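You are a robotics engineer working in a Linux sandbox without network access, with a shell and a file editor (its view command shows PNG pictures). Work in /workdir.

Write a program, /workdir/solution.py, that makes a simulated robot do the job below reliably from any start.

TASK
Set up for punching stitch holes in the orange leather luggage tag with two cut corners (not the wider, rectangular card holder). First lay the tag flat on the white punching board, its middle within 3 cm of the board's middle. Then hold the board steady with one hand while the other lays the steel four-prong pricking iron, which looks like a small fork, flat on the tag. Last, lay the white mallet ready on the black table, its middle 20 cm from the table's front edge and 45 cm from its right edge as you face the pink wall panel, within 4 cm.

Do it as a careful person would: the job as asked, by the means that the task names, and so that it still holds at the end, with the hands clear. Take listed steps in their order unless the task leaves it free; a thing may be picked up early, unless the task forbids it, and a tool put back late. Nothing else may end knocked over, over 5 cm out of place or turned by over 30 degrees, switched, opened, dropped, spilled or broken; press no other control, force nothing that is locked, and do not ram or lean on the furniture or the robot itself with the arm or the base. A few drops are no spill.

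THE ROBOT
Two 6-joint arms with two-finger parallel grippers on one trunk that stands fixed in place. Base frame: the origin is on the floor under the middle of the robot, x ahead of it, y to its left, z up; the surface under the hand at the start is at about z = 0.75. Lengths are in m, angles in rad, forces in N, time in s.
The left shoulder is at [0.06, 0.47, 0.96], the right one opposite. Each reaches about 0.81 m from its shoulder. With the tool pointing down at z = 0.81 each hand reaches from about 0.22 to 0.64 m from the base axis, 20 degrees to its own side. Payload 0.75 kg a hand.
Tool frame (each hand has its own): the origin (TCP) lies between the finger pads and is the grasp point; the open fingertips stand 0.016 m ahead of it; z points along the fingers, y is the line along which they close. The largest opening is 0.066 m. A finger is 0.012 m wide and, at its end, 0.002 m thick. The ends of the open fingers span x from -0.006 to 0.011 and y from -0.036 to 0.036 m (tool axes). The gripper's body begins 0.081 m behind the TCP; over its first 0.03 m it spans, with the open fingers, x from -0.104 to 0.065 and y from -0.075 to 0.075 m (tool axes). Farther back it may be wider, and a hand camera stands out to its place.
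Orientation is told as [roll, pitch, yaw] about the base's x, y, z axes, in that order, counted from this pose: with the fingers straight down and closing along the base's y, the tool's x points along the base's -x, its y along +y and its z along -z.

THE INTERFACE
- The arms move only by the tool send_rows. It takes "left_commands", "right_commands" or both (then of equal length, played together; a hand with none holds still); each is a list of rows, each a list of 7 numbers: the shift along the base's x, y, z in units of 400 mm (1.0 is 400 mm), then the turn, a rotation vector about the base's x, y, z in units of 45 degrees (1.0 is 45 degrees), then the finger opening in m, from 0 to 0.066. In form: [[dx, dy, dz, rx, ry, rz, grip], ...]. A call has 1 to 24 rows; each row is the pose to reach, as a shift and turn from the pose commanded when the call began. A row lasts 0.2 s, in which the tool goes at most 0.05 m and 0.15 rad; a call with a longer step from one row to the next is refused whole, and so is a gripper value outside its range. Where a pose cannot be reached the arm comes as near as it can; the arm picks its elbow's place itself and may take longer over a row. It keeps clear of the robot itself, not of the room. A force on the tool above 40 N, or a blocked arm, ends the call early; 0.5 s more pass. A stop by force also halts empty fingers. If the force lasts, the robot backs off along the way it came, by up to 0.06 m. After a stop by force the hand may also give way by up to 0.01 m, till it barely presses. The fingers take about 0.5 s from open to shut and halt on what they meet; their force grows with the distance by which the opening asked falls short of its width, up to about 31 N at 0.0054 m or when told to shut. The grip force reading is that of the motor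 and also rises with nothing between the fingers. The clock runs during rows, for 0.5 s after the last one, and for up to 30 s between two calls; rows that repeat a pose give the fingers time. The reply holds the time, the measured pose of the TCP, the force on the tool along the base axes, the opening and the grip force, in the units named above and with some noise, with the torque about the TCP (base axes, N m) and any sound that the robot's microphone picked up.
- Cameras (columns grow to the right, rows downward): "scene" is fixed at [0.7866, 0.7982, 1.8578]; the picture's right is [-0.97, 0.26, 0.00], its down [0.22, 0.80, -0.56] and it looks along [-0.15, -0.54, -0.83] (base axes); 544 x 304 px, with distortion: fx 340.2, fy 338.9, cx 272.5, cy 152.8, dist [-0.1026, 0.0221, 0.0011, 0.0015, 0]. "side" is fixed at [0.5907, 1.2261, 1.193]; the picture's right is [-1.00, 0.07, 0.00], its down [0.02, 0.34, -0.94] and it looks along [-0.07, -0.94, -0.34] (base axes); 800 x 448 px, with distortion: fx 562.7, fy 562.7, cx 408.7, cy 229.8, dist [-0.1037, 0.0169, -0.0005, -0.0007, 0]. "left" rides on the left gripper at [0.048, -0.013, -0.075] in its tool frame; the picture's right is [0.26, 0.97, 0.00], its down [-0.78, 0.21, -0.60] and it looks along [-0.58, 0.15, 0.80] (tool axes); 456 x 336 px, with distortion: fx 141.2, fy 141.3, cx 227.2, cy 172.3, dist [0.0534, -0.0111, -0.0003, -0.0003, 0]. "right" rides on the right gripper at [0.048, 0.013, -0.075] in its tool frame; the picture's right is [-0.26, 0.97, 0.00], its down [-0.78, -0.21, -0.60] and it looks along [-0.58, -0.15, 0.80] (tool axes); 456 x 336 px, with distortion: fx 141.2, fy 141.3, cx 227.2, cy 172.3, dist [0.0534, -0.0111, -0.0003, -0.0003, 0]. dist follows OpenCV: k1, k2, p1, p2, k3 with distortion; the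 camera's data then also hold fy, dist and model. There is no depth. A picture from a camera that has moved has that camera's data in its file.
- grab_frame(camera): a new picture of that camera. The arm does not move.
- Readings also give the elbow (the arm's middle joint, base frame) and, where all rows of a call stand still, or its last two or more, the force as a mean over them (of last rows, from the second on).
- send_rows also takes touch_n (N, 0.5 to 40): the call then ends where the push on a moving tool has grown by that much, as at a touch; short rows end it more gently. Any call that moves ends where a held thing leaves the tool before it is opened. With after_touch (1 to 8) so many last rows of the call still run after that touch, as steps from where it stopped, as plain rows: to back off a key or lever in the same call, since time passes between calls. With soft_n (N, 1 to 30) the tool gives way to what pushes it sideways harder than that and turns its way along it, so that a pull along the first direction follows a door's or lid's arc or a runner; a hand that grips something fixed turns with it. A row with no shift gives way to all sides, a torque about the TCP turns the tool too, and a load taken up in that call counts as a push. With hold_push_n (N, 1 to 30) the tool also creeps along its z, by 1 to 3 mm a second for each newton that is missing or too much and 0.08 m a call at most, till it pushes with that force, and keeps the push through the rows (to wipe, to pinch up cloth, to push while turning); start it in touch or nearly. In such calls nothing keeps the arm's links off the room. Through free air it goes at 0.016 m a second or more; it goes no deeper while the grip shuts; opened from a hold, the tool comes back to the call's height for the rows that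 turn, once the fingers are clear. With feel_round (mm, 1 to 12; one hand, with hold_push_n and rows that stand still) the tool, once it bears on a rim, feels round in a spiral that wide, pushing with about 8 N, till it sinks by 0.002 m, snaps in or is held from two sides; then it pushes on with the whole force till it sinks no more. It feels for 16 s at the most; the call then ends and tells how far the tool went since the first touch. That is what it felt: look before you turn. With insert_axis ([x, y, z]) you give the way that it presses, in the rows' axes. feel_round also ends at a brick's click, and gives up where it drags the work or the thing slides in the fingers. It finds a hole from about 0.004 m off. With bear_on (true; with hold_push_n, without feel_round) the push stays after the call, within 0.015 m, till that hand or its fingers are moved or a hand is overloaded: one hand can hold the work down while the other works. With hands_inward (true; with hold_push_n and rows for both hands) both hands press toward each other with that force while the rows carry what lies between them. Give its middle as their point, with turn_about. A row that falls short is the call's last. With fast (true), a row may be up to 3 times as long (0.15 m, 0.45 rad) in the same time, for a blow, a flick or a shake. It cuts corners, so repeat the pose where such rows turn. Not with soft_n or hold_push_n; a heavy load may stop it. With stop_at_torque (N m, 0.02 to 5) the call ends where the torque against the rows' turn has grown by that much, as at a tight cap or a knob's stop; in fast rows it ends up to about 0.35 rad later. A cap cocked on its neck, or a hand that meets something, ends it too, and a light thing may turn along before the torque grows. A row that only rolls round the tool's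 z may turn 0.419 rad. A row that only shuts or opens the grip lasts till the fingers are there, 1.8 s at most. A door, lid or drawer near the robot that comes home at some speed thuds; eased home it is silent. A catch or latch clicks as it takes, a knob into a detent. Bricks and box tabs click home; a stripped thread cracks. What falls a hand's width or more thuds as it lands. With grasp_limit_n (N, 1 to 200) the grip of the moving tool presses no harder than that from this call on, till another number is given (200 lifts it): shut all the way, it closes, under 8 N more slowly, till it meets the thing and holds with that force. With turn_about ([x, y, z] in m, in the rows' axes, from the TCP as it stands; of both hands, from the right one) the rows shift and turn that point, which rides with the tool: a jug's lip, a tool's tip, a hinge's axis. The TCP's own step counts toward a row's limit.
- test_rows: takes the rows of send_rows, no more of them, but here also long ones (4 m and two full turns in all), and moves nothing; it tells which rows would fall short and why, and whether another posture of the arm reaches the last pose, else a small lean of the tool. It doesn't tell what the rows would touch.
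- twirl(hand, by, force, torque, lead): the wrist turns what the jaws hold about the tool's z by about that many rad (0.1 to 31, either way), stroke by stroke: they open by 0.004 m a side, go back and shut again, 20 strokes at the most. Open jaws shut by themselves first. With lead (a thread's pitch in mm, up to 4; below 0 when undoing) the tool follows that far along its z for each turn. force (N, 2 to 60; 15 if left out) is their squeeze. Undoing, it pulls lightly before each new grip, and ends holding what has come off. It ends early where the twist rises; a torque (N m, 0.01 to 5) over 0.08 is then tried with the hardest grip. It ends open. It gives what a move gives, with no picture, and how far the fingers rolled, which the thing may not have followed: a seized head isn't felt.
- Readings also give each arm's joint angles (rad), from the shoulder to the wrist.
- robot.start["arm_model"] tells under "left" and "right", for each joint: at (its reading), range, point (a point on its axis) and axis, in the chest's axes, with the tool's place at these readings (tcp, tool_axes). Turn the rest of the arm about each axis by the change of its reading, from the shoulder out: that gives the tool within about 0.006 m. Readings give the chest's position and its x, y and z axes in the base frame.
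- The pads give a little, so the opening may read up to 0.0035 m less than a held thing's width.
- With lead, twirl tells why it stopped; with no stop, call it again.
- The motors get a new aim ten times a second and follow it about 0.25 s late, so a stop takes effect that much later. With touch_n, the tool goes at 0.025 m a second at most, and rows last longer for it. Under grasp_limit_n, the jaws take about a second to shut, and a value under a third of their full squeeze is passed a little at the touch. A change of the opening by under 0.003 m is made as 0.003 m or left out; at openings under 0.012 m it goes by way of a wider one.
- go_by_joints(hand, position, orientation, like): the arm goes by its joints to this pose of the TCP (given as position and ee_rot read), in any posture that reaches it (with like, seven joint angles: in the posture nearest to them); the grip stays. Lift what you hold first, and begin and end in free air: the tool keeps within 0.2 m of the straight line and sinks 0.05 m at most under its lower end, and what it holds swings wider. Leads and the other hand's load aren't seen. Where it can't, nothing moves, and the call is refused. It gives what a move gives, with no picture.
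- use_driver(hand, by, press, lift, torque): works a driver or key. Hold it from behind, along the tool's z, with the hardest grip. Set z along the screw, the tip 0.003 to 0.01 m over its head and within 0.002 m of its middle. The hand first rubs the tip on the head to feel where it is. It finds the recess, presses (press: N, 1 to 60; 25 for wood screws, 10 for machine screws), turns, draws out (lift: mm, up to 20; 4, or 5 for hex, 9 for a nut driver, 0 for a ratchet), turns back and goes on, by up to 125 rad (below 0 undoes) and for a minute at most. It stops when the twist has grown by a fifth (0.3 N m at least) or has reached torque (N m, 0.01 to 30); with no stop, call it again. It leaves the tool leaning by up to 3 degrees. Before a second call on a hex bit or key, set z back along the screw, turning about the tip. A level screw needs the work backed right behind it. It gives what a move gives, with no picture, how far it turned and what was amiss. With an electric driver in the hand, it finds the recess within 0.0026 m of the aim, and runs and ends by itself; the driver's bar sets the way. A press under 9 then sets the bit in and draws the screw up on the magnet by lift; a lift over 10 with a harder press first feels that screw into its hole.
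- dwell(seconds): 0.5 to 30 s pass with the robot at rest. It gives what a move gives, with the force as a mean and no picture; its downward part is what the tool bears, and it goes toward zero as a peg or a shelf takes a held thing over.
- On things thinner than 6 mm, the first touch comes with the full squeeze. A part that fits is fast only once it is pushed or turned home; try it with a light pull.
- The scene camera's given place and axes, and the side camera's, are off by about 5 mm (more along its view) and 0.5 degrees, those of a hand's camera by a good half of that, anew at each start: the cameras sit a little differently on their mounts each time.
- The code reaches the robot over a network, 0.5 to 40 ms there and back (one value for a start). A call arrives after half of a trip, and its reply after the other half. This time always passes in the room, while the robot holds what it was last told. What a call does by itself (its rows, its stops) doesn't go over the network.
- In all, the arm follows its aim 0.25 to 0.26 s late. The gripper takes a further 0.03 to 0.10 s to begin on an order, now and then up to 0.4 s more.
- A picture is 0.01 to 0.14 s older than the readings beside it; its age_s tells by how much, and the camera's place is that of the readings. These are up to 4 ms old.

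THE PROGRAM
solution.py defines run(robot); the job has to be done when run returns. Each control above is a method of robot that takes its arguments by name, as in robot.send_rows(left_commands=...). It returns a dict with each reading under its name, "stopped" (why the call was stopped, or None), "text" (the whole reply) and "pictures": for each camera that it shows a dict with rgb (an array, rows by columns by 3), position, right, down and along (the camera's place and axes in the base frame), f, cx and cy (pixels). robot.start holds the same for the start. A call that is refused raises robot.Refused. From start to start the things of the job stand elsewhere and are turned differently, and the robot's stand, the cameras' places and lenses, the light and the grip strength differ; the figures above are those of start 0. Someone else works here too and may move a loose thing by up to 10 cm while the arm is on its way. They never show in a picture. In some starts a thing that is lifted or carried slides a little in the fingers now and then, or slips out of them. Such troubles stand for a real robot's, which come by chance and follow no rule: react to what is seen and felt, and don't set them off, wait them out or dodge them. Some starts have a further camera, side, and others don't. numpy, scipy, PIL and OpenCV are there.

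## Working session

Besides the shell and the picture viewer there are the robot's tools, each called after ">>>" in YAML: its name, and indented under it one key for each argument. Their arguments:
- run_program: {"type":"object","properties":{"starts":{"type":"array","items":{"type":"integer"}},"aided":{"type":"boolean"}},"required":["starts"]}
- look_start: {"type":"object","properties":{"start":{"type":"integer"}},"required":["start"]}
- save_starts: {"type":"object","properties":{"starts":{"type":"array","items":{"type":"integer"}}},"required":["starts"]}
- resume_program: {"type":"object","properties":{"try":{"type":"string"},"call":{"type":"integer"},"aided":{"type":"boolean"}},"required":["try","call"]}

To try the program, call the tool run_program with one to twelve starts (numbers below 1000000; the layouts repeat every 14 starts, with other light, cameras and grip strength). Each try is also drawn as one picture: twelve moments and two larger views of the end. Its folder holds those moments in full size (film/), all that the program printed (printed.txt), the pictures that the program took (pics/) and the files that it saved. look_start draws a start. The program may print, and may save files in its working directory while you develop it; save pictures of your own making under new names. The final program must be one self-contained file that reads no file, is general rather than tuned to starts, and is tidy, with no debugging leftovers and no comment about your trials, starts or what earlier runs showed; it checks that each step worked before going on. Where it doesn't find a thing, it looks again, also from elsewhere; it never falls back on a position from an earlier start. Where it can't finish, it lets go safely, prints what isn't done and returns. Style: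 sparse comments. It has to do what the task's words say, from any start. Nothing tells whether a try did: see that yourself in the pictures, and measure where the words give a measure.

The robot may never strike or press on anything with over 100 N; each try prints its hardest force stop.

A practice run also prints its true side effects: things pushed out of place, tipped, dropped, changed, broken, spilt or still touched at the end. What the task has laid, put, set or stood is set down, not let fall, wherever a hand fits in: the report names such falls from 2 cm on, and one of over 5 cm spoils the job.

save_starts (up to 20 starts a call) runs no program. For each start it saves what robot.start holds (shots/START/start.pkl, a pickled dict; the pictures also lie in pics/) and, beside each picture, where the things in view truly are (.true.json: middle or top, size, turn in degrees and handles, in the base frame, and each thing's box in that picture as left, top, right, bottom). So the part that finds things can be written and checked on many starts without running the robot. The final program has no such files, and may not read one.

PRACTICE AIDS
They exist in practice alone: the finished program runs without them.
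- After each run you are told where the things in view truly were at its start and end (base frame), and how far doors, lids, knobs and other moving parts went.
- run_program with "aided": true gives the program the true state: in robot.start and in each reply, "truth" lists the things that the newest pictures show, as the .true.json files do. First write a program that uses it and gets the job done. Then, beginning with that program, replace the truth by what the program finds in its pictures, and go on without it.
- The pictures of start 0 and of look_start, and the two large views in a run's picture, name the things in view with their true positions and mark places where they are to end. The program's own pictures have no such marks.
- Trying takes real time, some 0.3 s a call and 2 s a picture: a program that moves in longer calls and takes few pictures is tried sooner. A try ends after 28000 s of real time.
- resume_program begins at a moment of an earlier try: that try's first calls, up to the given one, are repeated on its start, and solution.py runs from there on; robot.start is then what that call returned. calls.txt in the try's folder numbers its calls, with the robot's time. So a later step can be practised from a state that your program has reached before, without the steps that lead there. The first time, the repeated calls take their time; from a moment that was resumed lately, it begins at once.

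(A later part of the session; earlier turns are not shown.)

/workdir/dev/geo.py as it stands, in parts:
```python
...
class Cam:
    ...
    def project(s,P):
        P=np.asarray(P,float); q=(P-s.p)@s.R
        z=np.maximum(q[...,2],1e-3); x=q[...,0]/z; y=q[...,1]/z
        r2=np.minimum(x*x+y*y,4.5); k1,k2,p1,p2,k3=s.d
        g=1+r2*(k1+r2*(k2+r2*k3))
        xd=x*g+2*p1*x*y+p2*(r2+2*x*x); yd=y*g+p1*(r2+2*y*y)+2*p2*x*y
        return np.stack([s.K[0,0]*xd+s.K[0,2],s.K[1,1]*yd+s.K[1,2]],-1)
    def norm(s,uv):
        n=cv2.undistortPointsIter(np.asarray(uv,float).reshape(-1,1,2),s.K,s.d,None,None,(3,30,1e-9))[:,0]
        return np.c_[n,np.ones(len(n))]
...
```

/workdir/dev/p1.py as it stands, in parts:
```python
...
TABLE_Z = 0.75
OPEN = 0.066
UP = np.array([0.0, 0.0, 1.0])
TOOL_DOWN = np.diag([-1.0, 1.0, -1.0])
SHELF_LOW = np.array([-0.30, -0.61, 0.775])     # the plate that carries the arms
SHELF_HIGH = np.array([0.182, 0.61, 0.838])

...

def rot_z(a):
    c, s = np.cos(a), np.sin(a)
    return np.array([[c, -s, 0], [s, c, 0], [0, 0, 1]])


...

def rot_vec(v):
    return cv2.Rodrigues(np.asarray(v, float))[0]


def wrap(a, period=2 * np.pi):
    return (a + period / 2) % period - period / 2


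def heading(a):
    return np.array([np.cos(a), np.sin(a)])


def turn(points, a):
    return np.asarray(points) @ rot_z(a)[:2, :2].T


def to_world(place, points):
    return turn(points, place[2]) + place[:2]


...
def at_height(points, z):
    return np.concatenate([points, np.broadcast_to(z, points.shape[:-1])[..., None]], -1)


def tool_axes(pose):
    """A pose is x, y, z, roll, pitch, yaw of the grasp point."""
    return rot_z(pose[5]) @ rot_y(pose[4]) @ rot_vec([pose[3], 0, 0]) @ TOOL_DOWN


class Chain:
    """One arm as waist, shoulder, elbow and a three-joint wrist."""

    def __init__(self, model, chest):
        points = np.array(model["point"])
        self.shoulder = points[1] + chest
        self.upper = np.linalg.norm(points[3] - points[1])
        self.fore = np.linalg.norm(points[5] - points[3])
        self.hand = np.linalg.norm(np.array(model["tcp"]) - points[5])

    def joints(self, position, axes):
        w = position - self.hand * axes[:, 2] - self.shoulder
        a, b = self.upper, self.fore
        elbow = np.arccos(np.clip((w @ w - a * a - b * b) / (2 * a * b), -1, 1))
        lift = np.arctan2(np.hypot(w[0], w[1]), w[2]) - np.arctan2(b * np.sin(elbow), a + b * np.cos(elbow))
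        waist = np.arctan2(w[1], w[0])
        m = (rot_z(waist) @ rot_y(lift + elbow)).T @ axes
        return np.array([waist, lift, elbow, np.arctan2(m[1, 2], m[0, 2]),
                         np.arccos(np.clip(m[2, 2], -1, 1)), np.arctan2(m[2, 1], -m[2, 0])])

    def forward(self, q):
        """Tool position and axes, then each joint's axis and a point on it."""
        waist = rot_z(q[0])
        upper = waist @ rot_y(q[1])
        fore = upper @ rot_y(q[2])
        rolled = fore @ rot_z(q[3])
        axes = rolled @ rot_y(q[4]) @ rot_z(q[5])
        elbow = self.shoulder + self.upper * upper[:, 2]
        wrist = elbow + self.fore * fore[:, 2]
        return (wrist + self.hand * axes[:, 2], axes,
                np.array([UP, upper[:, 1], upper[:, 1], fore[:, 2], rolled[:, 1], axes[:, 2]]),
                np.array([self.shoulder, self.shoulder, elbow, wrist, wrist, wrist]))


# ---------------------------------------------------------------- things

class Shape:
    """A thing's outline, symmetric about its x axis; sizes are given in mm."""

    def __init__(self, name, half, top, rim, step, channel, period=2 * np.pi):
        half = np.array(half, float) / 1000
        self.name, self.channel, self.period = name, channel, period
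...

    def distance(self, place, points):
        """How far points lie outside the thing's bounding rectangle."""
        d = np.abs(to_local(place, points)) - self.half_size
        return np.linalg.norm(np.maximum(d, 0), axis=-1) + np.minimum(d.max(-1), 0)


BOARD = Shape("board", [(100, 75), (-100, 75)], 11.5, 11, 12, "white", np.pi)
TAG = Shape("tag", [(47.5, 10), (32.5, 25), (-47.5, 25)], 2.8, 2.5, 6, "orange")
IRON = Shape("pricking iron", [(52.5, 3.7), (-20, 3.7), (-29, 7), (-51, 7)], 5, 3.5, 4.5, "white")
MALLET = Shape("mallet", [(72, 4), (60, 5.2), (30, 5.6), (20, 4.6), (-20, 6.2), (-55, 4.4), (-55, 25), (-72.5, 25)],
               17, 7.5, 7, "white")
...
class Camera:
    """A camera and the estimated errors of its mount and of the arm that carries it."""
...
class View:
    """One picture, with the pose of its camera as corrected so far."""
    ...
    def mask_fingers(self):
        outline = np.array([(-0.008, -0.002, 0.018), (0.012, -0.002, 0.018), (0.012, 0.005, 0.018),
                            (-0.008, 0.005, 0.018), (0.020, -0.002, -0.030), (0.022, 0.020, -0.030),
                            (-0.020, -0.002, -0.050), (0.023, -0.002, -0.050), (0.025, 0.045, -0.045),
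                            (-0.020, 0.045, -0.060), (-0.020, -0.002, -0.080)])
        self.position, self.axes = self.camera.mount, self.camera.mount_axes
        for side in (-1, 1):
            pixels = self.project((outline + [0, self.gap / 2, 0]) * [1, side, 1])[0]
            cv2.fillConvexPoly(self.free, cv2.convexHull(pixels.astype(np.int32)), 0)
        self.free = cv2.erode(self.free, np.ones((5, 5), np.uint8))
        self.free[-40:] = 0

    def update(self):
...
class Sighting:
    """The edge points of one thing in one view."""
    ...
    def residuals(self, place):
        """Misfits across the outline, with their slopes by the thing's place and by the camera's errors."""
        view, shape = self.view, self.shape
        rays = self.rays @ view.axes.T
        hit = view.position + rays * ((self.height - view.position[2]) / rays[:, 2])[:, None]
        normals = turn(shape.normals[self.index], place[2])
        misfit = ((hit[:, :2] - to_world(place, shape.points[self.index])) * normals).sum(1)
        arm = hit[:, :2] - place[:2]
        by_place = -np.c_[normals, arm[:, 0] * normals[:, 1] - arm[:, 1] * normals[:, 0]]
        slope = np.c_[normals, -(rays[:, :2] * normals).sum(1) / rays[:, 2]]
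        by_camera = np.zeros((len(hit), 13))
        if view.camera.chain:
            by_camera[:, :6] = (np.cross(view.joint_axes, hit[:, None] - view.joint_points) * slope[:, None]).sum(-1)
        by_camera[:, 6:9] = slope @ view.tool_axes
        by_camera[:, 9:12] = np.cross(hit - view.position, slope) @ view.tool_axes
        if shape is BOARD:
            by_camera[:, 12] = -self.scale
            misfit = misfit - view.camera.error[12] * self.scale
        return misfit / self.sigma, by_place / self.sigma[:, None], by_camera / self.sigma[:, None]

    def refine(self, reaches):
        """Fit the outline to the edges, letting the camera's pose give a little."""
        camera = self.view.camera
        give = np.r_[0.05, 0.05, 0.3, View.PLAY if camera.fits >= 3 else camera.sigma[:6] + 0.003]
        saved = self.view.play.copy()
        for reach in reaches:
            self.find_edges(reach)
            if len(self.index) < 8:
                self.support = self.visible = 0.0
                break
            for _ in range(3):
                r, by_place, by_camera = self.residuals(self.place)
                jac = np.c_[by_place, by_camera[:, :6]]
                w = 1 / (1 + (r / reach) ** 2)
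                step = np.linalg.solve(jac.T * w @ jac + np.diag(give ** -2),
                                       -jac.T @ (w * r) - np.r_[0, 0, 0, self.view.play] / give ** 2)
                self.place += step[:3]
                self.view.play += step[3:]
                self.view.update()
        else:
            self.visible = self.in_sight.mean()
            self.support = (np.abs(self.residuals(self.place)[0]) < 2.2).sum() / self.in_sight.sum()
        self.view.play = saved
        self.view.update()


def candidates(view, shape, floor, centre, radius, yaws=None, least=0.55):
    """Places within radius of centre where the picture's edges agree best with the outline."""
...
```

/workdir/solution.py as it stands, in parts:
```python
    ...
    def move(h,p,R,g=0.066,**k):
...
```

View /tmp/m.png

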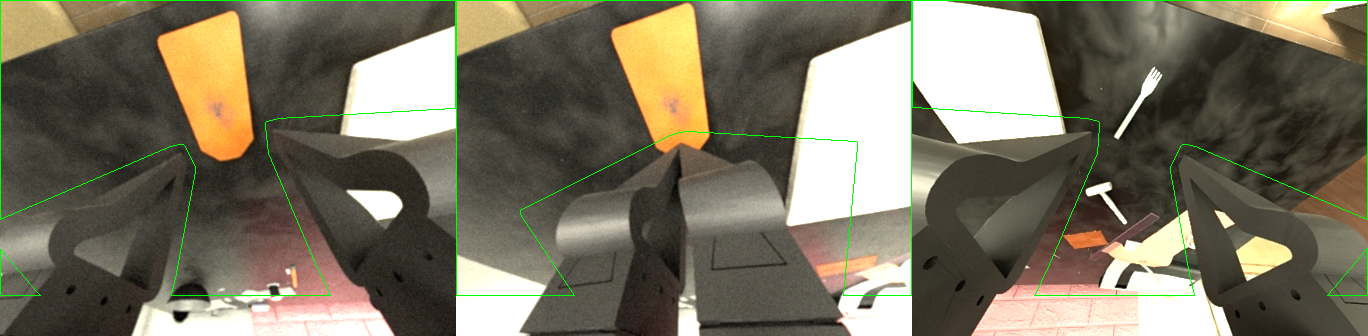

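```bash
cd /workdir; python3 - <<'E'
s=open('dev/p1.py').read()
a=s.index("        outline = np.array([(-0.008"); b=s.index("        self.position, self.axes = self.camera.mount")
s=s[:a]+'''        outline = np.array([(-0.007, -0.001, 0.017), (0.009, -0.001, 0.017), (0.009, 0.004, 0.017),
                            (-0.007, 0.004, 0.017), (-0.018, -0.001, -0.050), (0.018, -0.001, -0.050),
                            (0.019, 0.040, -0.045), (0.019, 0.045, -0.065), (-0.020, 0.045, -0.075),
                            (-0.018, -0.001, -0.080)])
'''+s[b:]
open('dev/p1.py','w').write(s)
E
cat > dev/p2.py <<'E'


class World:
    """Where the things lie. All sightings are fitted together with the cameras' and arms' errors."""

    def __init__(self, cameras):
        self.cameras = cameras
        self.sightings = []
        self.place = {}         # sightings of a thing that has not moved share one array
        self.settled = set()

    def forget(self, shape):
        """The thing may have moved, so its next sighting starts afresh."""
        self.settled.discard(shape)

    def detect(self, view, shape, floor, centre, radius, yaws=None, least=0.55):
        rough = view.camera.chain and view.camera.fits < 3
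        reaches = (7, 4, 3) if shape is BOARD and rough else (3, 2)
        best = None
        for score, place in candidates(view, shape, floor, centre, radius, yaws, least):
            sighting = Sighting(view, shape, place, floor)
            sighting.refine(reaches)
            sighting.score = score * sighting.support
            if (sighting.support >= 0.7 and sighting.visible >= 0.85 * least and sighting.score > 0.3
                    and (best is None or sighting.score > best.score)):
                best = sighting
        return best

    def add(self, sighting):
        shape, camera = sighting.shape, sighting.view.camera
        known = self.place.get(shape)
        slack = 0.012 if camera.fits >= 3 else 0.04
        if (shape in self.settled and np.linalg.norm(known[:2] - sighting.place[:2]) < slack
                and abs(wrap(known[2] - sighting.place[2], shape.period)) < 0.05 + 3 * slack):
            if abs(wrap(known[2] - sighting.place[2])) > np.pi / 2:
                sighting.index = (sighting.index + len(shape.points) // 2) % len(shape.points)
            sighting.place = known
        self.place[shape] = sighting.place
        self.settled.add(shape)
        self.sightings.append(sighting)
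        camera.fits += shape is BOARD

    def solve(self, rounds=3):
        blocks = {}
        for camera in self.cameras.values():
            blocks[id(camera.error)] = (camera.error, camera.sigma)
        for s in self.sightings:
            blocks[id(s.view.play)] = (s.view.play, View.PLAY)
            blocks[id(s.place)] = (s.place, np.full(3, np.inf))
        ends = np.cumsum([len(value) for value, _ in blocks.values()])
        slots = {key: np.arange(end - len(blocks[key][0]), end) for key, end in zip(blocks, ends)}
        stiffness = np.concatenate([sigma for _, sigma in blocks.values()]) ** -2.0
        for _ in range(rounds):
            normal = np.diag(stiffness + 100.0)
            gradient = stiffness * np.concatenate([value for value, _ in blocks.values()])
            for s in self.sightings:
                r, by_place, by_camera = s.residuals(s.place)
                jac = np.c_[by_place, by_camera, by_camera[:, :6]]
                # Neighbouring edge points share their errors, so they count less than singly.
                w = 0.3 / (1 + (r / max(2.0, 2 * np.median(np.abs(r)))) ** 2)
                index = np.r_[slots[id(s.place)], slots[id(s.view.camera.error)], slots[id(s.view.play)]]
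                normal[np.ix_(index, index)] += jac.T * w @ jac
                gradient[index] += jac.T @ (w * r)
            step = np.linalg.solve(normal, -gradient)
            for key, (value, _) in blocks.items():
                value += step[slots[key]]
            for s in self.sightings:
                s.view.update()
E
cat > dev/t2.py <<'E'
import sys; sys.path.insert(0,'/workdir/dev')
exec(open('/workdir/dev/p1.py').read()+open('/workdir/dev/p2.py').read())
import pickle,mont,time
np.set_printoptions(suppress=True,linewidth=170)
def mkcam(st,h):
    if h in('scene','side'): return Camera(h,st['pictures'][h])
    ch=Chain(st['arm_model'][h],np.array(st['chest position']))
    return Camera(h,st['pictures'][h],ch,np.array(st[h+'_position']),tool_axes(np.r_[0,0,0,st[h+'_ee_rot']]))
NM={BOARD:'punching board',TAG:'leather luggage tag',IRON:'four-prong pricking iron',MALLET:'mallet'}
def err(shape,place,T):
    t=T[NM[shape]]; return np.r_[(place[:2]-t['centre'][:2])*1e3,np.degrees(wrap(place[2]-np.radians(t['yaw']),shape.period))].round(1)
if __name__=='__main__':
  for s in(1,2,3,5):
    st,log=pickle.load(open(f'/workdir/runs/003_start{s}/log.pkl','rb'))
    T={t['name']:t for t in st['truth'] if 'centre' in t}
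    res=[]
    for part in(0,1):
        W=World({h:mkcam(st,h) for h in st['pictures']})
        t0=time.time(); miss=[]
        v=View(W.cameras['scene'],st['pictures']['scene'])
        sg=W.detect(v,BOARD,TABLE_Z,np.array([.4,0]),.3)
        if sg: W.add(sg)
        else: miss.append('scene')
        views=[]
        for i,(h,p,R,r,f) in enumerate(log):
            if i%2!=part: continue
            v=View(W.cameras[h],f['pictures'][h]); views.append(v)
            sg=W.detect(v,BOARD,TABLE_Z,np.array(T['punching board']['centre'][:2]),.12)
            if sg: W.add(sg); W.solve()
            else: miss.append(i)
        t1=time.time()
        n={}
        for v in views:
            for sh in(TAG,IRON,MALLET):
                sg=W.detect(v,sh,TABLE_Z,np.array([.4,-.2 if sh is TAG else .22]),.27)
                if sg:
                    e=err(sh,sg.place,T); n.setdefault(sh.name,[]).append((v.camera.name[0],int(np.hypot(*e[:2])),round(float(sg.score),2),round(float(sg.support),2)))
                    if np.hypot(*e[:2])<15: W.add(sg)
        W.solve(5)
        print(s,part,'miss',miss,'t %.1f %.1f'%(t1-t0,time.time()-t1),'epochs',len({id(x.place) for x in W.sightings}),[err(k,p,T) for k,p in W.place.items()])
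        if part==0:
            for k in n: print('    ',k,n[k])
        for h in('left','right'): e=W.cameras[h].error; print('   ',h,np.degrees(e[:6]).round(1),(e[6:9]*1e3).round(1),np.degrees(e[9:12]).round(1),e[12].round(2),'play',np.degrees(np.std([x.view.play for x in W.sightings if x.view.camera.name==h],0)).round(2))
        res.append(W)
    for h,sg in(('left',1),('right',-1)):
        o=[]
        for W in res:
            c=W.cameras[h]; q=c.chain.joints(np.array([.33,.2*sg,.765]),TOOL_DOWN); o.append(c.chain.forward(q+c.error[:6])[:2])
        print('   diff',h,((o[0][0]-o[1][0])*1e3).round(1),np.degrees(Rotation.from_matrix(o[0][1]@o[1][1].T).as_rotvec()).round(1))
E
python3 dev/t2.py
```

```text
1 0 miss [] t 0.5 2.3 epochs 3 [array([-2.1, -2.9, -0.1]), array([-2.2,  1.7, -0.3]), array([-1.4, -3.7,  0.2])]
     pricking iron [('r', 20, 0.63, 1.0), ('r', 15, 0.68, 1.0), ('r', 26, 0.56, 1.0), ('r', 209, 0.5, 0.89), ('r', 19, 0.52, 1.0), ('r', 22, 0.54, 1.0), ('l', 2, 0.83, 1.0), ('l', 4, 0.83, 1.0), ('l', 0, 0.82, 1.0), ('l', 5, 0.81, 1.0), ('l', 4, 0.8, 1.0), ('l', 2, 0.8, 1.0)]
     mallet [('r', 27, 0.46, 0.89), ('r', 157, 0.38, 0.76), ('r', 29, 0.43, 0.89), ('r', 27, 0.54, 0.94), ('r', 34, 0.43, 0.96), ('r', 97, 0.4, 0.72), ('l', 145, 0.75, 0.97), ('l', 148, 0.65, 0.91), ('l', 145, 0.61, 0.89), ('l', 143, 0.68, 0.91)]
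     tag [('l', 12, 0.7, 1.0), ('l', 11, 0.61, 1.0), ('l', 8, 0.59, 1.0), ('l', 6, 0.73, 1.0), ('l', 8, 0.57, 1.0), ('l', 8, 0.71, 1.0), ('l', 4, 0.64, 1.0), ('l', 7, 0.6, 1.0)]
    left [ 0.6  0.5 -0.3 -3.  -0.7  0.9] [0.1 1.5 0.8] [-0.2 -0.2 -0. ] -0.57 play [0.03 0.07 0.06 0.12 0.07 0.06]
    right [-0.3 -0.3  0.8 -1.2  0.6 -3.6] [ 2.4  0.6 -0.5] [-0.1 -0.  -0. ] -0.27 play [0.01 0.03 0.02 0.07 0.06 0.04]
1 1 miss [] t 0.5 2.2 epochs 5 [array([-0.5, -3.5, -0.3]), array([-1.3,  0.9, -1. ]), array([ 3.2, -2.7,  0.3]), array([ 0.9, -3.2,  0. ])]
    left [ 1.1  0.1  0.2 -3.5 -1.   1.8] [-1.1  1.1  0.8] [-0.2 -0.1  0. ] -0.37 play [0.03 0.05 0.03 0.11 0.07 0.06]
    right [-0.1  0.1  0.4 -1.5  0.7 -3. ] [ 1.2 -0.7 -1.5] [ 0.   0.1 -0. ] -0.51 play [0.02 0.04 0.02 0.08 0.11 0.1 ]
   diff left [-0.7 -2.3 -1. ] [ 0.4 -0.   0. ]
   diff right [-0.3 -1.3  1.3] [0.2 0.1 0.1]
2 0 miss [] t 0.5 2.1 epochs 6 [array([ 2.1, -3.9, -0.4]), array([ 3. , -3.7, -0.5]), array([ 1.2, -1.3, -0.5]), array([ 4.4, -4. , -0.4])]
     pricking iron [('r', 14, 0.74, 1.0), ('r', 9, 0.76, 1.0), ('r', 12, 0.78, 1.0), ('r', 12, 0.84, 1.0), ('r', 13, 0.79, 1.0), ('r', 18, 0.74, 1.0), ('r', 18, 0.74, 1.0), ('r', 13, 0.8, 1.0), ('l', 5, 0.83, 1.0), ('l', 2, 0.8, 1.0), ('l', 5, 0.86, 1.0), ('l', 6, 0.83, 1.0), ('l', 7, 0.83, 1.0), ('l', 5, 0.83, 1.0)]
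     mallet [('r', 166, 0.35, 0.72), ('r', 29, 0.53, 0.91), ('r', 37, 0.51, 0.89), ('r', 57, 0.6, 0.89), ('r', 165, 0.44, 0.75), ('r', 71, 0.39, 0.74), ('r', 188, 0.39, 0.76), ('l', 1, 0.82, 0.97), ('l', 19, 0.76, 0.96), ('l', 147, 0.48, 0.76)]
     tag [('r', 5, 0.83, 1.0), ('r', 5, 0.82, 1.0), ('l', 8, 0.59, 1.0), ('l', 10, 0.53, 1.0), ('l', 5, 0.64, 1.0), ('l', 13, 0.47, 1.0), ('l', 6, 0.67, 1.0), ('l', 7, 0.56, 1.0), ('l', 10, 0.47, 1.0)]
    left [-0.9  0.9 -0.6  1.5 -1.3  0.7] [-1.1 -2.8 -0.2] [-0.1  0.   0. ] -0.43 play [0.03 0.07 0.05 0.1  0.07 0.06]
    right [ 0.7  0.4 -0.2 -3.9 -0.5  3.8] [-0.6  3.9  0.1] [0. 0. 0.] -0.23 play [0.02 0.05 0.03 0.06 0.07 0.04]
2 1 miss [] t 0.4 2.3 epochs 5 [array([ 1.2, -3.2, -0.5]), array([ 2.5, -2.6, -0.6]), array([ 0.7, -1.2, -0.4]), array([ 3.7, -3. , -0.6])]
    left [-0.9  0.7 -0.7  1.4 -1.   0.7] [-0.5 -1.1  0.7] [0. 0. 0.] -0.38 play [0.02 0.05 0.02 0.09 0.1  0.07]
    right [ 1.1  0.1 -0.1 -4.1 -0.5  4.5] [0.7 3.8 0.7] [0.2 0.  0. ] -0.09 play [0.03 0.05 0.03 0.05 0.05 0.11]
   diff left [ 0.1  0.2 -1. ] [ 0.  -0.1  0. ]
   diff right [ 1.7 -1.7 -1.4] [-0.1  0.2  0.1]
3 0 miss [] t 0.5 1.8 epochs 3 [array([-0. , -5.3, -0.1]), array([ 0.2, -4.1, -0.1])]
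     pricking iron [('r', 15, 0.71, 1.0), ('r', 221, 0.56, 0.88), ('r', 14, 0.76, 1.0), ('r', 11, 0.79, 1.0), ('r', 25, 0.55, 1.0), ('l', 3, 0.84, 1.0), ('l', 150, 0.37, 0.71), ('l', 3, 0.81, 1.0), ('l', 4, 0.87, 1.0), ('l', 2, 0.84, 1.0), ('l', 3, 0.84, 1.0)]
     mallet [('r', 221, 0.41, 0.71), ('r', 59, 0.48, 0.98), ('r', 36, 0.62, 0.94), ('r', 342, 0.39, 0.7), ('l', 204, 0.76, 1.0), ('l', 202, 0.48, 0.83), ('l', 204, 0.55, 0.85), ('l', 201, 0.79, 1.0)]
     tag [('l', 27, 0.42, 1.0), ('l', 20, 0.5, 1.0), ('l', 27, 0.4, 1.0), ('l', 23, 0.48, 1.0), ('l', 22, 0.41, 1.0), ('l', 21, 0.44, 1.0), ('l', 19, 0.48, 1.0)]
    left [ 0.3 -1.1  0.7  0.1  0.4 -1.1] [ 2.3 -1.2 -1. ] [ 0.   0.1 -0. ] -0.3 play [0.03 0.03 0.04 0.08 0.11 0.08]
    right [ 0.1 -0.1  0.2 -0.2 -0.9  0.5] [ 0.3  0.8 -1.7] [-0.  0. -0.] -0.37 play [0.02 0.03 0.02 0.12 0.08 0.06]
3 1 miss [] t 0.5 1.8 epochs 4 [array([-0.4, -0.7, -0.1]), array([-1.1, -0.1,  0.1]), array([-1.2, -2.7,  0.2])]
    left [ 0.9 -0.6  0.7  0.2  0.1 -0.5] [ 2.4 -3.4 -2.7] [0.1 0.  0. ] -0.44 play [0.04 0.03 0.04 0.18 0.09 0.11]
    right [ 0.5 -0.4  0.5 -0.2 -1.3  1. ] [ 0.3 -0.2 -1.7] [0.  0.1 0. ] -0.09 play [0.02 0.03 0.02 0.09 0.05 0.05]
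   diff left [-1.9 -2.9  3. ] [-0.1 -0.1  0.1]
   diff right [ 1.5 -2.4 -1.3] [-0.4  0.3  0.1]
5 0 miss [] t 0.5 2.0 epochs 7 [array([ 0.1,  0.3, -0. ]), array([0.3, 0.8, 0.1]), array([-0.5,  1.2, -0. ]), array([ 1.1,  4.6, -1.4])]
     pricking iron [('r', 14, 0.63, 1.0), ('r', 14, 0.6, 1.0), ('r', 14, 0.66, 1.0), ('r', 9, 0.63, 1.0), ('r', 4, 0.67, 1.0), ('r', 19, 0.61, 1.0), ('r', 261, 0.61, 1.0), ('r', 26, 0.52, 1.0), ('l', 9, 0.83, 1.0), ('l', 9, 0.82, 1.0), ('l', 6, 0.85, 1.0), ('l', 264, 0.73, 0.94), ('l', 6, 0.86, 1.0), ('l', 5, 0.86, 1.0)]
     mallet [('r', 258, 0.45, 0.82), ('r', 6, 0.7, 0.98), ('r', 2, 0.65, 0.98), ('r', 7, 0.7, 0.98), ('r', 10, 0.64, 0.96), ('r', 24, 0.53, 0.96), ('l', 8, 0.79, 0.98), ('l', 12, 0.77, 1.0), ('l', 7, 0.8, 0.95), ('l', 7, 0.83, 1.0), ('l', 6, 0.81, 0.96)]
     tag [('l', 17, 0.47, 1.0), ('l', 16, 0.59, 1.0), ('l', 24, 0.3, 1.0), ('l', 26, 0.39, 1.0), ('l', 13, 0.46, 1.0), ('l', 16, 0.43, 1.0)]
    left [-0.8  0.2  0.4  2.7 -0.9  0.5] [-1.3 -0.5  2.3] [-0.1  0.1  0. ] -0.23 play [0.02 0.04 0.02 0.04 0.08 0.06]
    right [-0.1 -0.1  0.   0.8 -0.2  1.9] [-1.6 -0.  -0.3] [0.  0.1 0. ] -0.49 play [0.03 0.03 0.04 0.1  0.05 0.08]
5 1 miss [] t 0.5 2.4 epochs 5 [array([ 1.8,  0.1, -0.1]), array([2.3, 1.1, 0.2]), array([0.9, 1.6, 0.1])]
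    left [-0.9  0.   0.6  2.5 -1.2  0.5] [0.8 1.  2.7] [-0.1  0.  -0. ] -0.14 play [0.03 0.04 0.02 0.06 0.07 0.08]
    right [-0.3  0.3 -0.1  1.  -0.2  1.7] [-2.2 -1.  -1.1] [0.  0.1 0. ] -0.5 play [0.02 0.04 0.03 0.09 0.06 0.09]
   diff left [ 0.6  0.4 -0.6] [0.2 0.1 0. ]
   diff right [-0.1  0.5  2.5] [ 0.1 -0.3  0. ]
```

```bash
cd /workdir; cat > dev/t3.py <<'E'
import sys; sys.path.insert(0,'/workdir/dev')
from geo import *
import pickle
st,log=pickle.load(open('/workdir/runs/002_start0/log.pkl','rb'))
def ortho(cam,org,ex,ez,w,h,res):
    a=np.arange(-w,w,res); b=np.arange(h[1],h[0],-res); A,B=np.meshgrid(a,b)
    uv=cam.project(org+A[...,None]*ex+B[...,None]*ez).astype(np.float32)
    im=cv2.remap(cam.rgb,uv[...,0],uv[...,1],cv2.INTER_CUBIC); im=np.clip(255*(im/255.)**.6,0,255).astype(np.uint8)
    for t in np.arange(-.15,.3,.05):
        cv2.line(im,(int((t+w)/res),0),(int((t+w)/res),999),(0,255,0),1); cv2.line(im,(0,int((h[1]-t)/res)),(999,int((h[1]-t)/res)),(0,255,0),1)
    return im
ims=[]
for s in(5,10,7):
    d=pickle.load(open(f'/workdir/shots/{s}/start.pkl','rb'))
    ims.append(ortho(Cam(d['pictures']['side']),np.array(d['left_position']),np.array([1.,0,0]),np.array([0,0,1.]),.15,(-.03,.27),.0006))
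cv2.imwrite('/tmp/m.png',np.hstack(ims)[:,:,::-1])
E
python3 dev/t3.py
```

```text
(no output)
```

View /tmp/m.png

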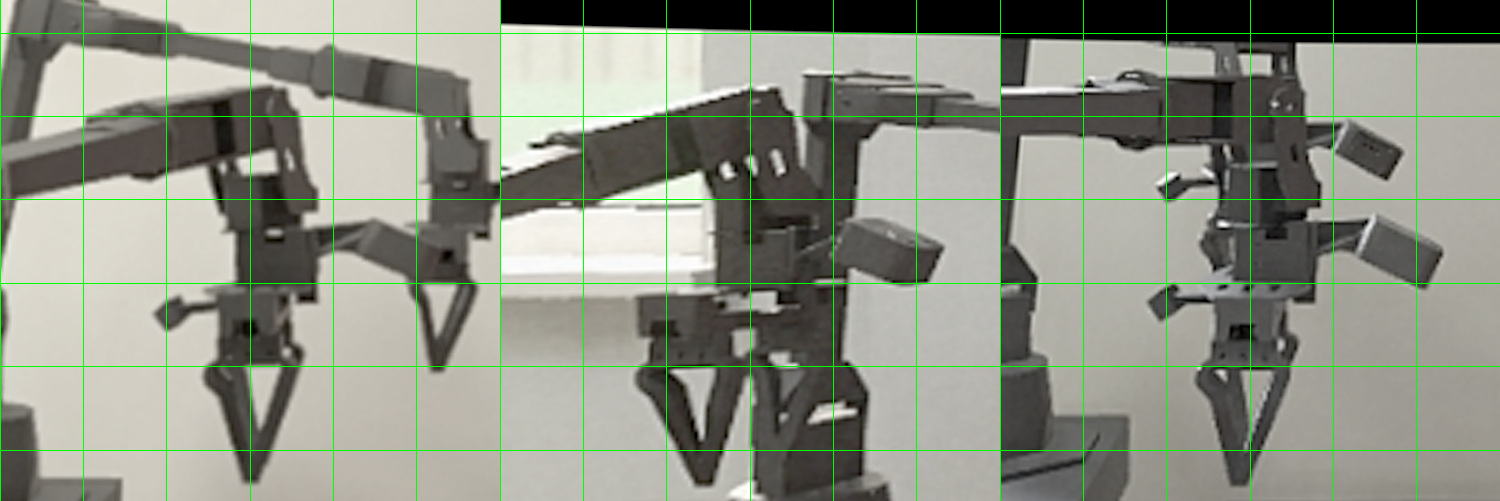

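```bash
cd /workdir; python3 - <<'E'
s=open('dev/p1.py').read()
a=s.index("def rot_z(a):"); b=s.index("def rot_vec(v):")
s=s[:a]+'''def rot(axis, angle):
    """Rotation matrices about the x, y or z axis (0, 1, 2); angle may be an array."""
    m = np.zeros(np.shape(angle) + (3, 3))
    i, j = (axis + 1) % 3, (axis + 2) % 3
    m[..., axis, axis] = 1
    m[..., i, i] = m[..., j, j] = np.cos(angle)
    m[..., j, i] = np.sin(angle)
    m[..., i, j] = -m[..., j, i]
    return m


'''+s[b:]
s=s.replace('''    return np.array([np.cos(a), np.sin(a)])''','''    return np.stack([np.cos(a), np.sin(a)], -1)''')
s=s.replace("rot_z(a)[:2, :2].T","rot(2, a)[:2, :2].T")
a=s.index("def tool_axes(pose):"); b=s.index("class Chain:")
s=s[:a]+'''def norm(v):
    return np.linalg.norm(v, axis=-1)


def box_distance(offsets, half_size):
    d = np.abs(offsets) - half_size
    return norm(np.maximum(d, 0)) + np.minimum(d.max(-1), 0)


def tool_axes(pose):
    """A pose is x, y, z, roll, pitch and yaw of the grasp point."""
    return rot(2, pose[..., 5]) @ rot(1, pose[..., 4]) @ rot(0, pose[..., 3]) @ TOOL_DOWN


'''+s[b:]
a=s.index("    def joints(self, position, axes):"); b=s.index("# ---------------------------------------------------------------- things")
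s=s[:a]+'''    def joints(self, position, axes):
        w = position - self.hand * axes[..., 2] - self.shoulder
        a, b = self.upper, self.fore
        elbow = np.arccos(np.clip((norm(w) ** 2 - a * a - b * b) / (2 * a * b), -1, 1))
        lift = np.arctan2(norm(w[..., :2]), w[..., 2]) - np.arctan2(b * np.sin(elbow), a + b * np.cos(elbow))
        waist = np.arctan2(w[..., 1], w[..., 0])
        m = rot(1, -lift - elbow) @ rot(2, -waist) @ axes
        return np.stack([waist, lift, elbow, np.arctan2(m[..., 1, 2], m[..., 0, 2]),
                         np.arccos(np.clip(m[..., 2, 2], -1, 1)), np.arctan2(m[..., 2, 1], -m[..., 2, 0])], -1)

    def joints_at(self, pose):
        return self.joints(pose[..., :3], tool_axes(pose))

    def forward(self, q):
        """Tool position and axes, then each joint's axis and a point on it."""
        upper = rot(2, q[..., 0]) @ rot(1, q[..., 1])
        fore = upper @ rot(1, q[..., 2])
        rolled = fore @ rot(2, q[..., 3])
        axes = rolled @ rot(1, q[..., 4]) @ rot(2, q[..., 5])
        elbow = self.shoulder + self.upper * upper[..., 2]
        wrist = elbow + self.fore * fore[..., 2]
        return (wrist + self.hand * axes[..., 2], axes,
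                [UP, upper[..., 1], upper[..., 1], fore[..., 2], rolled[..., 1], axes[..., 2]],
                [self.shoulder, self.shoulder, elbow, wrist, wrist, wrist])

    def pose(self, q):
        position, axes = self.forward(q)[:2]
        return np.concatenate([position, Rotation.from_matrix(axes @ TOOL_DOWN).as_euler("xyz")], -1)


'''+s[b:]
a=s.index("    def distance(self, place, points):"); b=s.index("BOARD = Shape(")
s=s[:a].rstrip()+"\n\n\n"+s[b:]
s=s.replace("hit[:, None] - view.joint_points","hit[:, None] - np.array(view.joint_points)")
s=s.replace("give = np.r_[0.05, 0.05, 0.3, View.PLAY if camera.fits >= 3 else camera.sigma[:6] + 0.003]",
"give = np.r_[0.05, 0.05, 0.3, camera.sigma[:6] if self.shape is BOARD and camera.fits < 3 else [1e-4] * 6]")
s=s.replace("SHELF_HIGH = np.array([0.182, 0.61, 0.838])","SHELF_HIGH = np.array([0.18, 0.60, 0.836])").replace("[-0.30, -0.61, 0.775]","[-0.30, -0.60, 0.778]")
open('dev/p1.py','w').write(s)
E
cat > dev/p3.py <<'E'


# ---------------------------------------------------------------- moving

class Arm:
    """One arm. Poses are true ones; the readings are corrected by the camera's joint offsets."""

    # Spheres (x, y, z, radius) in tool axes; a finger's y counts from its pad.
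    FINGER = np.array([(0, 0.001, 0.010, 0.006), (0, 0.005, -0.006, 0.012), (0, 0.011, -0.026, 0.019),
                       (0, 0.017, -0.047, 0.025), (0, 0.019, -0.075, 0.026)])
    BODY = np.array([(0, 0.03, -0.085, 0.025), (0, -0.03, -0.085, 0.025), (0.05, 0.012, -0.081, 0.017),
                     (0.05, -0.012, -0.081, 0.017), (-0.012, 0, -0.125, 0.045), (-0.085, 0, -0.118, 0.035),
                     (0, 0, -0.165, 0.042), (0, 0, -0.2, 0.04)])
    LOW = np.array([-1.6, -0.6, 0.50, -1.7, 0.3, -2.85])
    HIGH = np.array([1.6, 1.3, 2.65, 1.7, 2.1, 2.85])

    def __init__(self, robot, name):
        start = robot.start
        self.robot, self.name = robot, name
        self.side = 1 if name == "left" else -1
        self.chain = Chain(start["arm_model"][name], np.array(start["chest position"]))
        self.take(start)
        self.camera = Camera(name, start["pictures"][name], self.chain, self.reading[:3], tool_axes(self.reading))
        self.opening = OPEN
        self.home = np.array([0.34, 0.41 * self.side, 0.99, 0, 0, 0])

    def take(self, reply):
        self.reading = np.r_[reply[self.name + "_position"], reply[self.name + "_ee_rot"]]
        self.force = np.array(reply[self.name + "_contact_force"])
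        self.gap = reply[self.name + "_finger_gap"]
        self.stopped = reply["stopped"]

    @property
    def joints(self):
        return self.chain.joints_at(self.reading) + self.camera.error[:6]

    @property
    def pose(self):
        return self.chain.pose(self.joints)

    def spheres(self, q, opening):
        """Centres and radii of spheres that cover the hand and forearm."""
        position, axes, _, points = self.chain.forward(q)
        finger = self.FINGER + [0, opening / 2, 0, 0]
        hand = np.vstack([finger, finger * [1, -1, 1, 1], self.BODY])
        centres = position[..., None, :] + hand[:, :3] @ np.swapaxes(axes, -1, -2)
        share = np.array([0.15, 0.3, 0.5, 0.75])[:, None]
        forearm = points[3][..., None, :] * (1 - share) + points[2][..., None, :] * share
        return np.concatenate([centres, forearm], -2), np.r_[hand[:, 3], [0.038] * 4]

    def within_limits(self, q):
        return ((q > self.LOW) & (q < self.HIGH)).all(-1)

    def send(self, q_path, opening=None, **options):
        """Play a path of joint values. Rows count from where the hand is, so its lag carries over."""
        if opening is not None:
            self.opening = opening
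        poses = self.chain.pose(np.asarray(q_path) - self.camera.error[:6])
        origin = self.reading
        for first in range(0, len(poses), 20):
            part = poses[first:first + 20]
            turns = Rotation.from_matrix(tool_axes(part) @ tool_axes(origin).T).as_rotvec()
            rows = np.c_[(part[:, :3] - origin[:3]) / 0.4, turns / (np.pi / 4), [self.opening] * len(part)]
            self.take(self.robot.send_rows(**{self.name + "_commands": rows.tolist()}, **options))
            if self.stopped:
                return False
            origin = part[-1]
        return True

    def play(self, q_path, step=0.035, **options):
        """Follow a finely drawn path, easing in and out, at up to step metres a row."""
        position, axes = self.chain.forward(q_path)[:2]
        turns = Rotation.from_matrix(axes[1:] @ np.swapaxes(axes[:-1], 1, 2)).magnitude()
        rows = np.r_[0, np.cumsum(np.maximum(norm(np.diff(position, axis=0)) / step,
                                             turns / min(0.13, 6 * step)) + 1e-9)]
        n = int(np.ceil(rows[-1])) + (2 if rows[-1] > 2 else 0)
        pace = np.minimum(np.minimum(np.arange(n), np.arange(n)[::-1]) + 1, 3) / 3
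        pace = np.r_[pace[:n // 2], np.ones(max(0, int(np.ceil(rows[-1] - pace.sum())))), pace[n // 2:]]
        marks = np.cumsum(pace) / pace.sum() * rows[-1]
        return self.send(np.stack([np.interp(marks, rows, joint) for joint in q_path.T], -1), **options)

    def line(self, target, start=None):
        """Joint path of a straight move."""
        start = self.pose if start is None else start
        change = np.r_[target[:5] - start[:5], wrap(target[5] - start[5])]
        return self.chain.joints_at(start + np.linspace(0, 1, 12)[:, None] * change)

    def slide(self, target, step=0.02, **options):
        return self.play(self.line(target), step, **options)

    def shift(self, dz, step=0.02, **options):
        return self.slide(self.pose + [0, 0, dz, 0, 0, 0], step, **options)

    def set_opening(self, opening, **options):
        return self.send([self.joints] * 3, opening, **options)
E
cat > dev/rec.py <<'E'


# ======== dev recorder
import pickle as _pk, traceback as _tb
class _Rec:
    def __init__(s, robot):
        s._r=robot; s.start=robot.start; s.Refused=robot.Refused; s.log=[]; s.t=0
    def __getattr__(s,n):
        def f(**k):
            try: r=getattr(s._r,n)(**k)
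            except s._r.Refused as e:
                s.log.append((n,k,e)); raise
            s.t=r.get('time',s.t)
            s.log.append((n,k,r)); return r
        return f
_run=run
_LOG=[]
def dbg(*a):
    _LOG.append('%3d %5.1f '%(len(_R.log),_R.t)+' '.join(np.array2string(x,precision=4,suppress_small=True,max_line_width=200) if isinstance(x,np.ndarray) else ('%.4f'%x if isinstance(x,float) else str(x)) for x in a))
def run(robot):
    global _R
    _R=_Rec(robot)
    try: _run(_R)
    except Exception:
        dbg(_tb.format_exc()); raise
    finally:
        _pk.dump((robot.start,_R.log),open('rec.pkl','wb')); open('dbg.txt','w').write('\n'.join(_LOG)+'\n')
E
cat > dev/x1.py <<'E'

def board_views(arm, board, count):
    rng=np.random.default_rng(0); n=3000
    poses=np.c_[board[0]+rng.uniform(-.2,.15,n),board[1]+arm.side*rng.uniform(-.08,.3,n),rng.uniform(.88,1.03,n),rng.uniform(-.4,.4,n),rng.uniform(-.6,.3,n),rng.uniform(-np.pi,np.pi,n)]
    q=arm.chain.joints_at(poses); c,r=arm.spheres(q,OPEN)
    ok=arm.within_limits(q)&(q[:,2]>.7)&(q[:,4]>.5)&(abs(q[:,5])<2.4)&((box_distance(c-(SHELF_LOW+SHELF_HIGH)/2,(SHELF_HIGH-SHELF_LOW)/2)-r).min(1)>.05)
    A=tool_axes(poses); cam=poses[:,:3]+A@arm.camera.mount
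    loc=(at_height(to_world(board,BOARD.corners),TABLE_Z)[None]-cam[:,None])@(A@arm.camera.mount_axes)
    u=loc[...,0]/np.maximum(loc[...,2],1e-3); v=loc[...,1]/np.maximum(loc[...,2],1e-3)
    ok&=((abs(u)<1.25)&(v>-1.1)&(v<-.25)).sum(1)>=4
    q=q[ok]; dbg('views',len(q))
    f=q*[2,1,1,1.5,1.5,.6]
    ch=[np.argmax(norm(f-f.mean(0)))]
    while len(ch)<count: ch.append(np.argmax(norm(f[:,None]-f[ch]).min(1)))
    q=q[ch]; return q[np.argsort(q[:,5]*arm.side)]
def run(robot):
    st=robot.start
    arms={h:Arm(robot,h) for h in('left','right')}
    cams={h:arms[h].camera if h in arms else Camera(h,p) for h,p in st['pictures'].items()}
    W=World(cams)
    def snap(h): return View(cams[h],robot.grab_frame(camera=h)['pictures'][h],arms[h].gap if h in arms else 0)
    def go(a,q): return a.play(np.linspace(a.joints,q,30))
    for a in arms.values(): go(a,a.chain.joints_at(a.home))
    sg=W.detect(snap('scene'),BOARD,TABLE_Z,np.array([.4,0]),.3); W.add(sg); W.solve()
    if 'side' in cams: snap('side')
    for a in arms.values():
        for q in board_views(a,W.place[BOARD],6):
            go(a,q); sg=W.detect(snap(a.name),BOARD,TABLE_Z,W.place[BOARD][:2],.12)
            if sg: W.add(sg); W.solve()
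            dbg(a.name,q.round(2),sg and (sg.visible,sg.support),a.stopped)
        for p in([.42,.36*a.side,1.0,0,0,-1.57*a.side],[.40,.25*a.side,1.0,0,-.1,1.57*a.side],[.45,.33*a.side,.93,0,-.2,1.57*a.side],[.36,.25*a.side,1.02,0,0,0]):
            go(a,a.chain.joints_at(np.array(p))); v=snap(a.name)
        if a.side>0: go(a,a.chain.joints_at(a.home))
    a=arms['right']
    sg=W.detect(v,TAG,TABLE_Z,np.array([.36,-.22]),.22); P=sg.place; dbg('tag',P)
    g=np.array([P[0],P[1],.766,0,0,P[2]])
    def settle(t):
        for i in range(3):
            e=t-a.pose; dbg('  err',e,a.force)
            if norm(e[:2])<.0015 and norm(e[3:])<.008: break
            t2=t.copy(); t2[2]=min(t[2],a.pose[2]); a.slide(t2)
    go(a,a.chain.joints_at(g+[0,0,.1,0,0,0])); a.slide(g+[0,0,.05,0,0,0]); settle(g+[0,0,.05,0,0,0])
    sg=W.detect(snap('right'),TAG,TABLE_Z,P[:2],.03); P=sg.place; dbg('tag',P)
    g=np.array([P[0],P[1],.766,0,0,P[2]])
    a.slide(g+[0,0,.015,0,0,0]); settle(g+[0,0,.015,0,0,0])
    a.slide(g+[0,0,-.015,0,0,0],.004,touch_n=4); dbg('touch',a.pose,a.force,a.stopped); snap('right')
    a.send([a.joints]*2); dbg('still',a.pose,a.force)
    for i in range(3): a.shift(-.002); dbg('down',a.pose,a.force)
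    a.set_opening(0.0,grasp_limit_n=12); dbg('grip',a.gap,a.pose,a.force,a.stopped); snap('right')
    for i in range(5): a.shift(.012); dbg('up',a.gap,a.pose,a.force,a.stopped)
    snap('right');snap('side')
    a.shift(-.02); dbg('down',a.gap,a.pose,a.force,a.stopped)
    a.slide(g+[0,0,-.015,0,0,0],.004,touch_n=3); dbg('touch',a.pose,a.force,a.stopped)
    a.set_opening(OPEN); dbg('open',a.gap,a.pose,a.force,a.stopped)
    a.shift(.06); dbg('up',a.gap,a.pose,a.force,a.stopped); snap('right')
E
cat dev/p1.py dev/p2.py dev/p3.py dev/x1.py dev/rec.py > solution.py
```

```text
(no output)
```

>>> run_program:
  starts: [0,6]

```text
start 0: the program ran to its end; ended at 100 s after 75 calls; force stops 0; side effects: none; picture: runs/004_start0/film.png
truly, at the start (base frame, m): leather luggage tag middle [0.329, -0.167, 0.751], turned 0.0 degrees; punching board top [0.416, 0.014, 0.761], turned 96.0 degrees; punching board middle [0.416, 0.014, 0.756], turned -174.0 degrees; four-prong pricking iron middle [0.373, 0.188, 0.752], turned -24.0 degrees; mallet middle [0.59, 0.178, 0.757], turned 31.0 degrees; black work table top [0.71, 0.008, 0.75], turned -90.0 degrees; pencil middle [0.774, -0.088, 0.754], turned -176.0 degrees
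truly, at the end (base frame, m): leather luggage tag middle [0.329, -0.185, 0.751], turned -1.0 degrees; punching board top [0.416, 0.014, 0.761], turned 96.0 degrees; punching board middle [0.416, 0.014, 0.756], turned -174.0 degrees; four-prong pricking iron middle [0.373, 0.188, 0.752], turned -24.0 degrees; mallet middle [0.59, 0.178, 0.757], turned 31.0 degrees; black work table top [0.71, 0.008, 0.75], turned -90.0 degrees; double-sided tape roll middle [0.691, 0.456, 0.758], turned -90.0 degrees

start 6: the program ran to its end; ended at 97 s after 75 calls; force stops 0; side effects: none; picture: runs/004_start6/film.png
truly, at the start (base frame, m): leather luggage tag middle [0.371, -0.175, 0.751], turned 0.0 degrees; punching board top [0.426, 0.008, 0.761], turned 86.0 degrees; punching board middle [0.426, 0.008, 0.756], turned 176.0 degrees; four-prong pricking iron middle [0.38, 0.17, 0.752], turned 97.0 degrees; mallet middle [0.349, 0.317, 0.757], turned 142.0 degrees; black work table top [0.61, 0.008, 0.75], turned -90.0 degrees; pencil middle [0.674, -0.088, 0.754], turned -176.0 degrees; clear ruler middle [0.65, 0.212, 0.752], turned 151.0 degrees; metal bowl middle [0.67, -0.368, 0.771], turned -90.0 degrees; leather card holder middle [0.656, 0.117, 0.751], turned -69.0 degrees; thread reel middle [0.735, -0.143, 0.765], turned -115.0 degrees; knotted trimming middle [0.731, -0.106, 0.752], turned -90.0 degrees
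truly, at the end (base frame, m): leather luggage tag middle [0.372, -0.174, 0.751], turned 0.0 degrees; punching board top [0.426, 0.008, 0.761], turned 86.0 degrees; punching board middle [0.426, 0.008, 0.756], turned 176.0 degrees; four-prong pricking iron middle [0.38, 0.17, 0.752], turned 97.0 degrees; mallet middle [0.349, 0.317, 0.757], turned 142.0 degrees; black work table top [0.61, 0.008, 0.75], turned -90.0 degrees; tape backing scrap middle [0.638, -0.101, 0.75], its own corners [[0.621, -0.1, 0.75], [0.623, -0.108, 0.75], [0.652, -0.103, 0.75], [0.65, -0.096, 0.75]], 100% lying open; pencil middle [0.674, -0.088, 0.754], turned -176.0 degrees; double-sided tape roll middle [0.591, 0.456, 0.758], turned -90.0 degrees; metal bowl middle [0.67, -0.368, 0.771], turned -90.0 degrees; thread reel middle [0.735, -0.143, 0.765], turned -115.0 degrees; knotted trimming middle [0.731, -0.106, 0.752], turned -90.0 degrees; lining cloth middle [0.652, 0.344, 0.756], its own corners [[0.49, 0.526, 0.75], [0.461, 0.37, 0.75], [0.722, 0.162, 0.751], [0.818, 0.365, 0.756]], 100% lying open; leather card holder middle [0.656, 0.117, 0.751], turned -69.0 degrees; clear ruler middle [0.65, 0.212, 0.752], turned 151.0 degrees
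```

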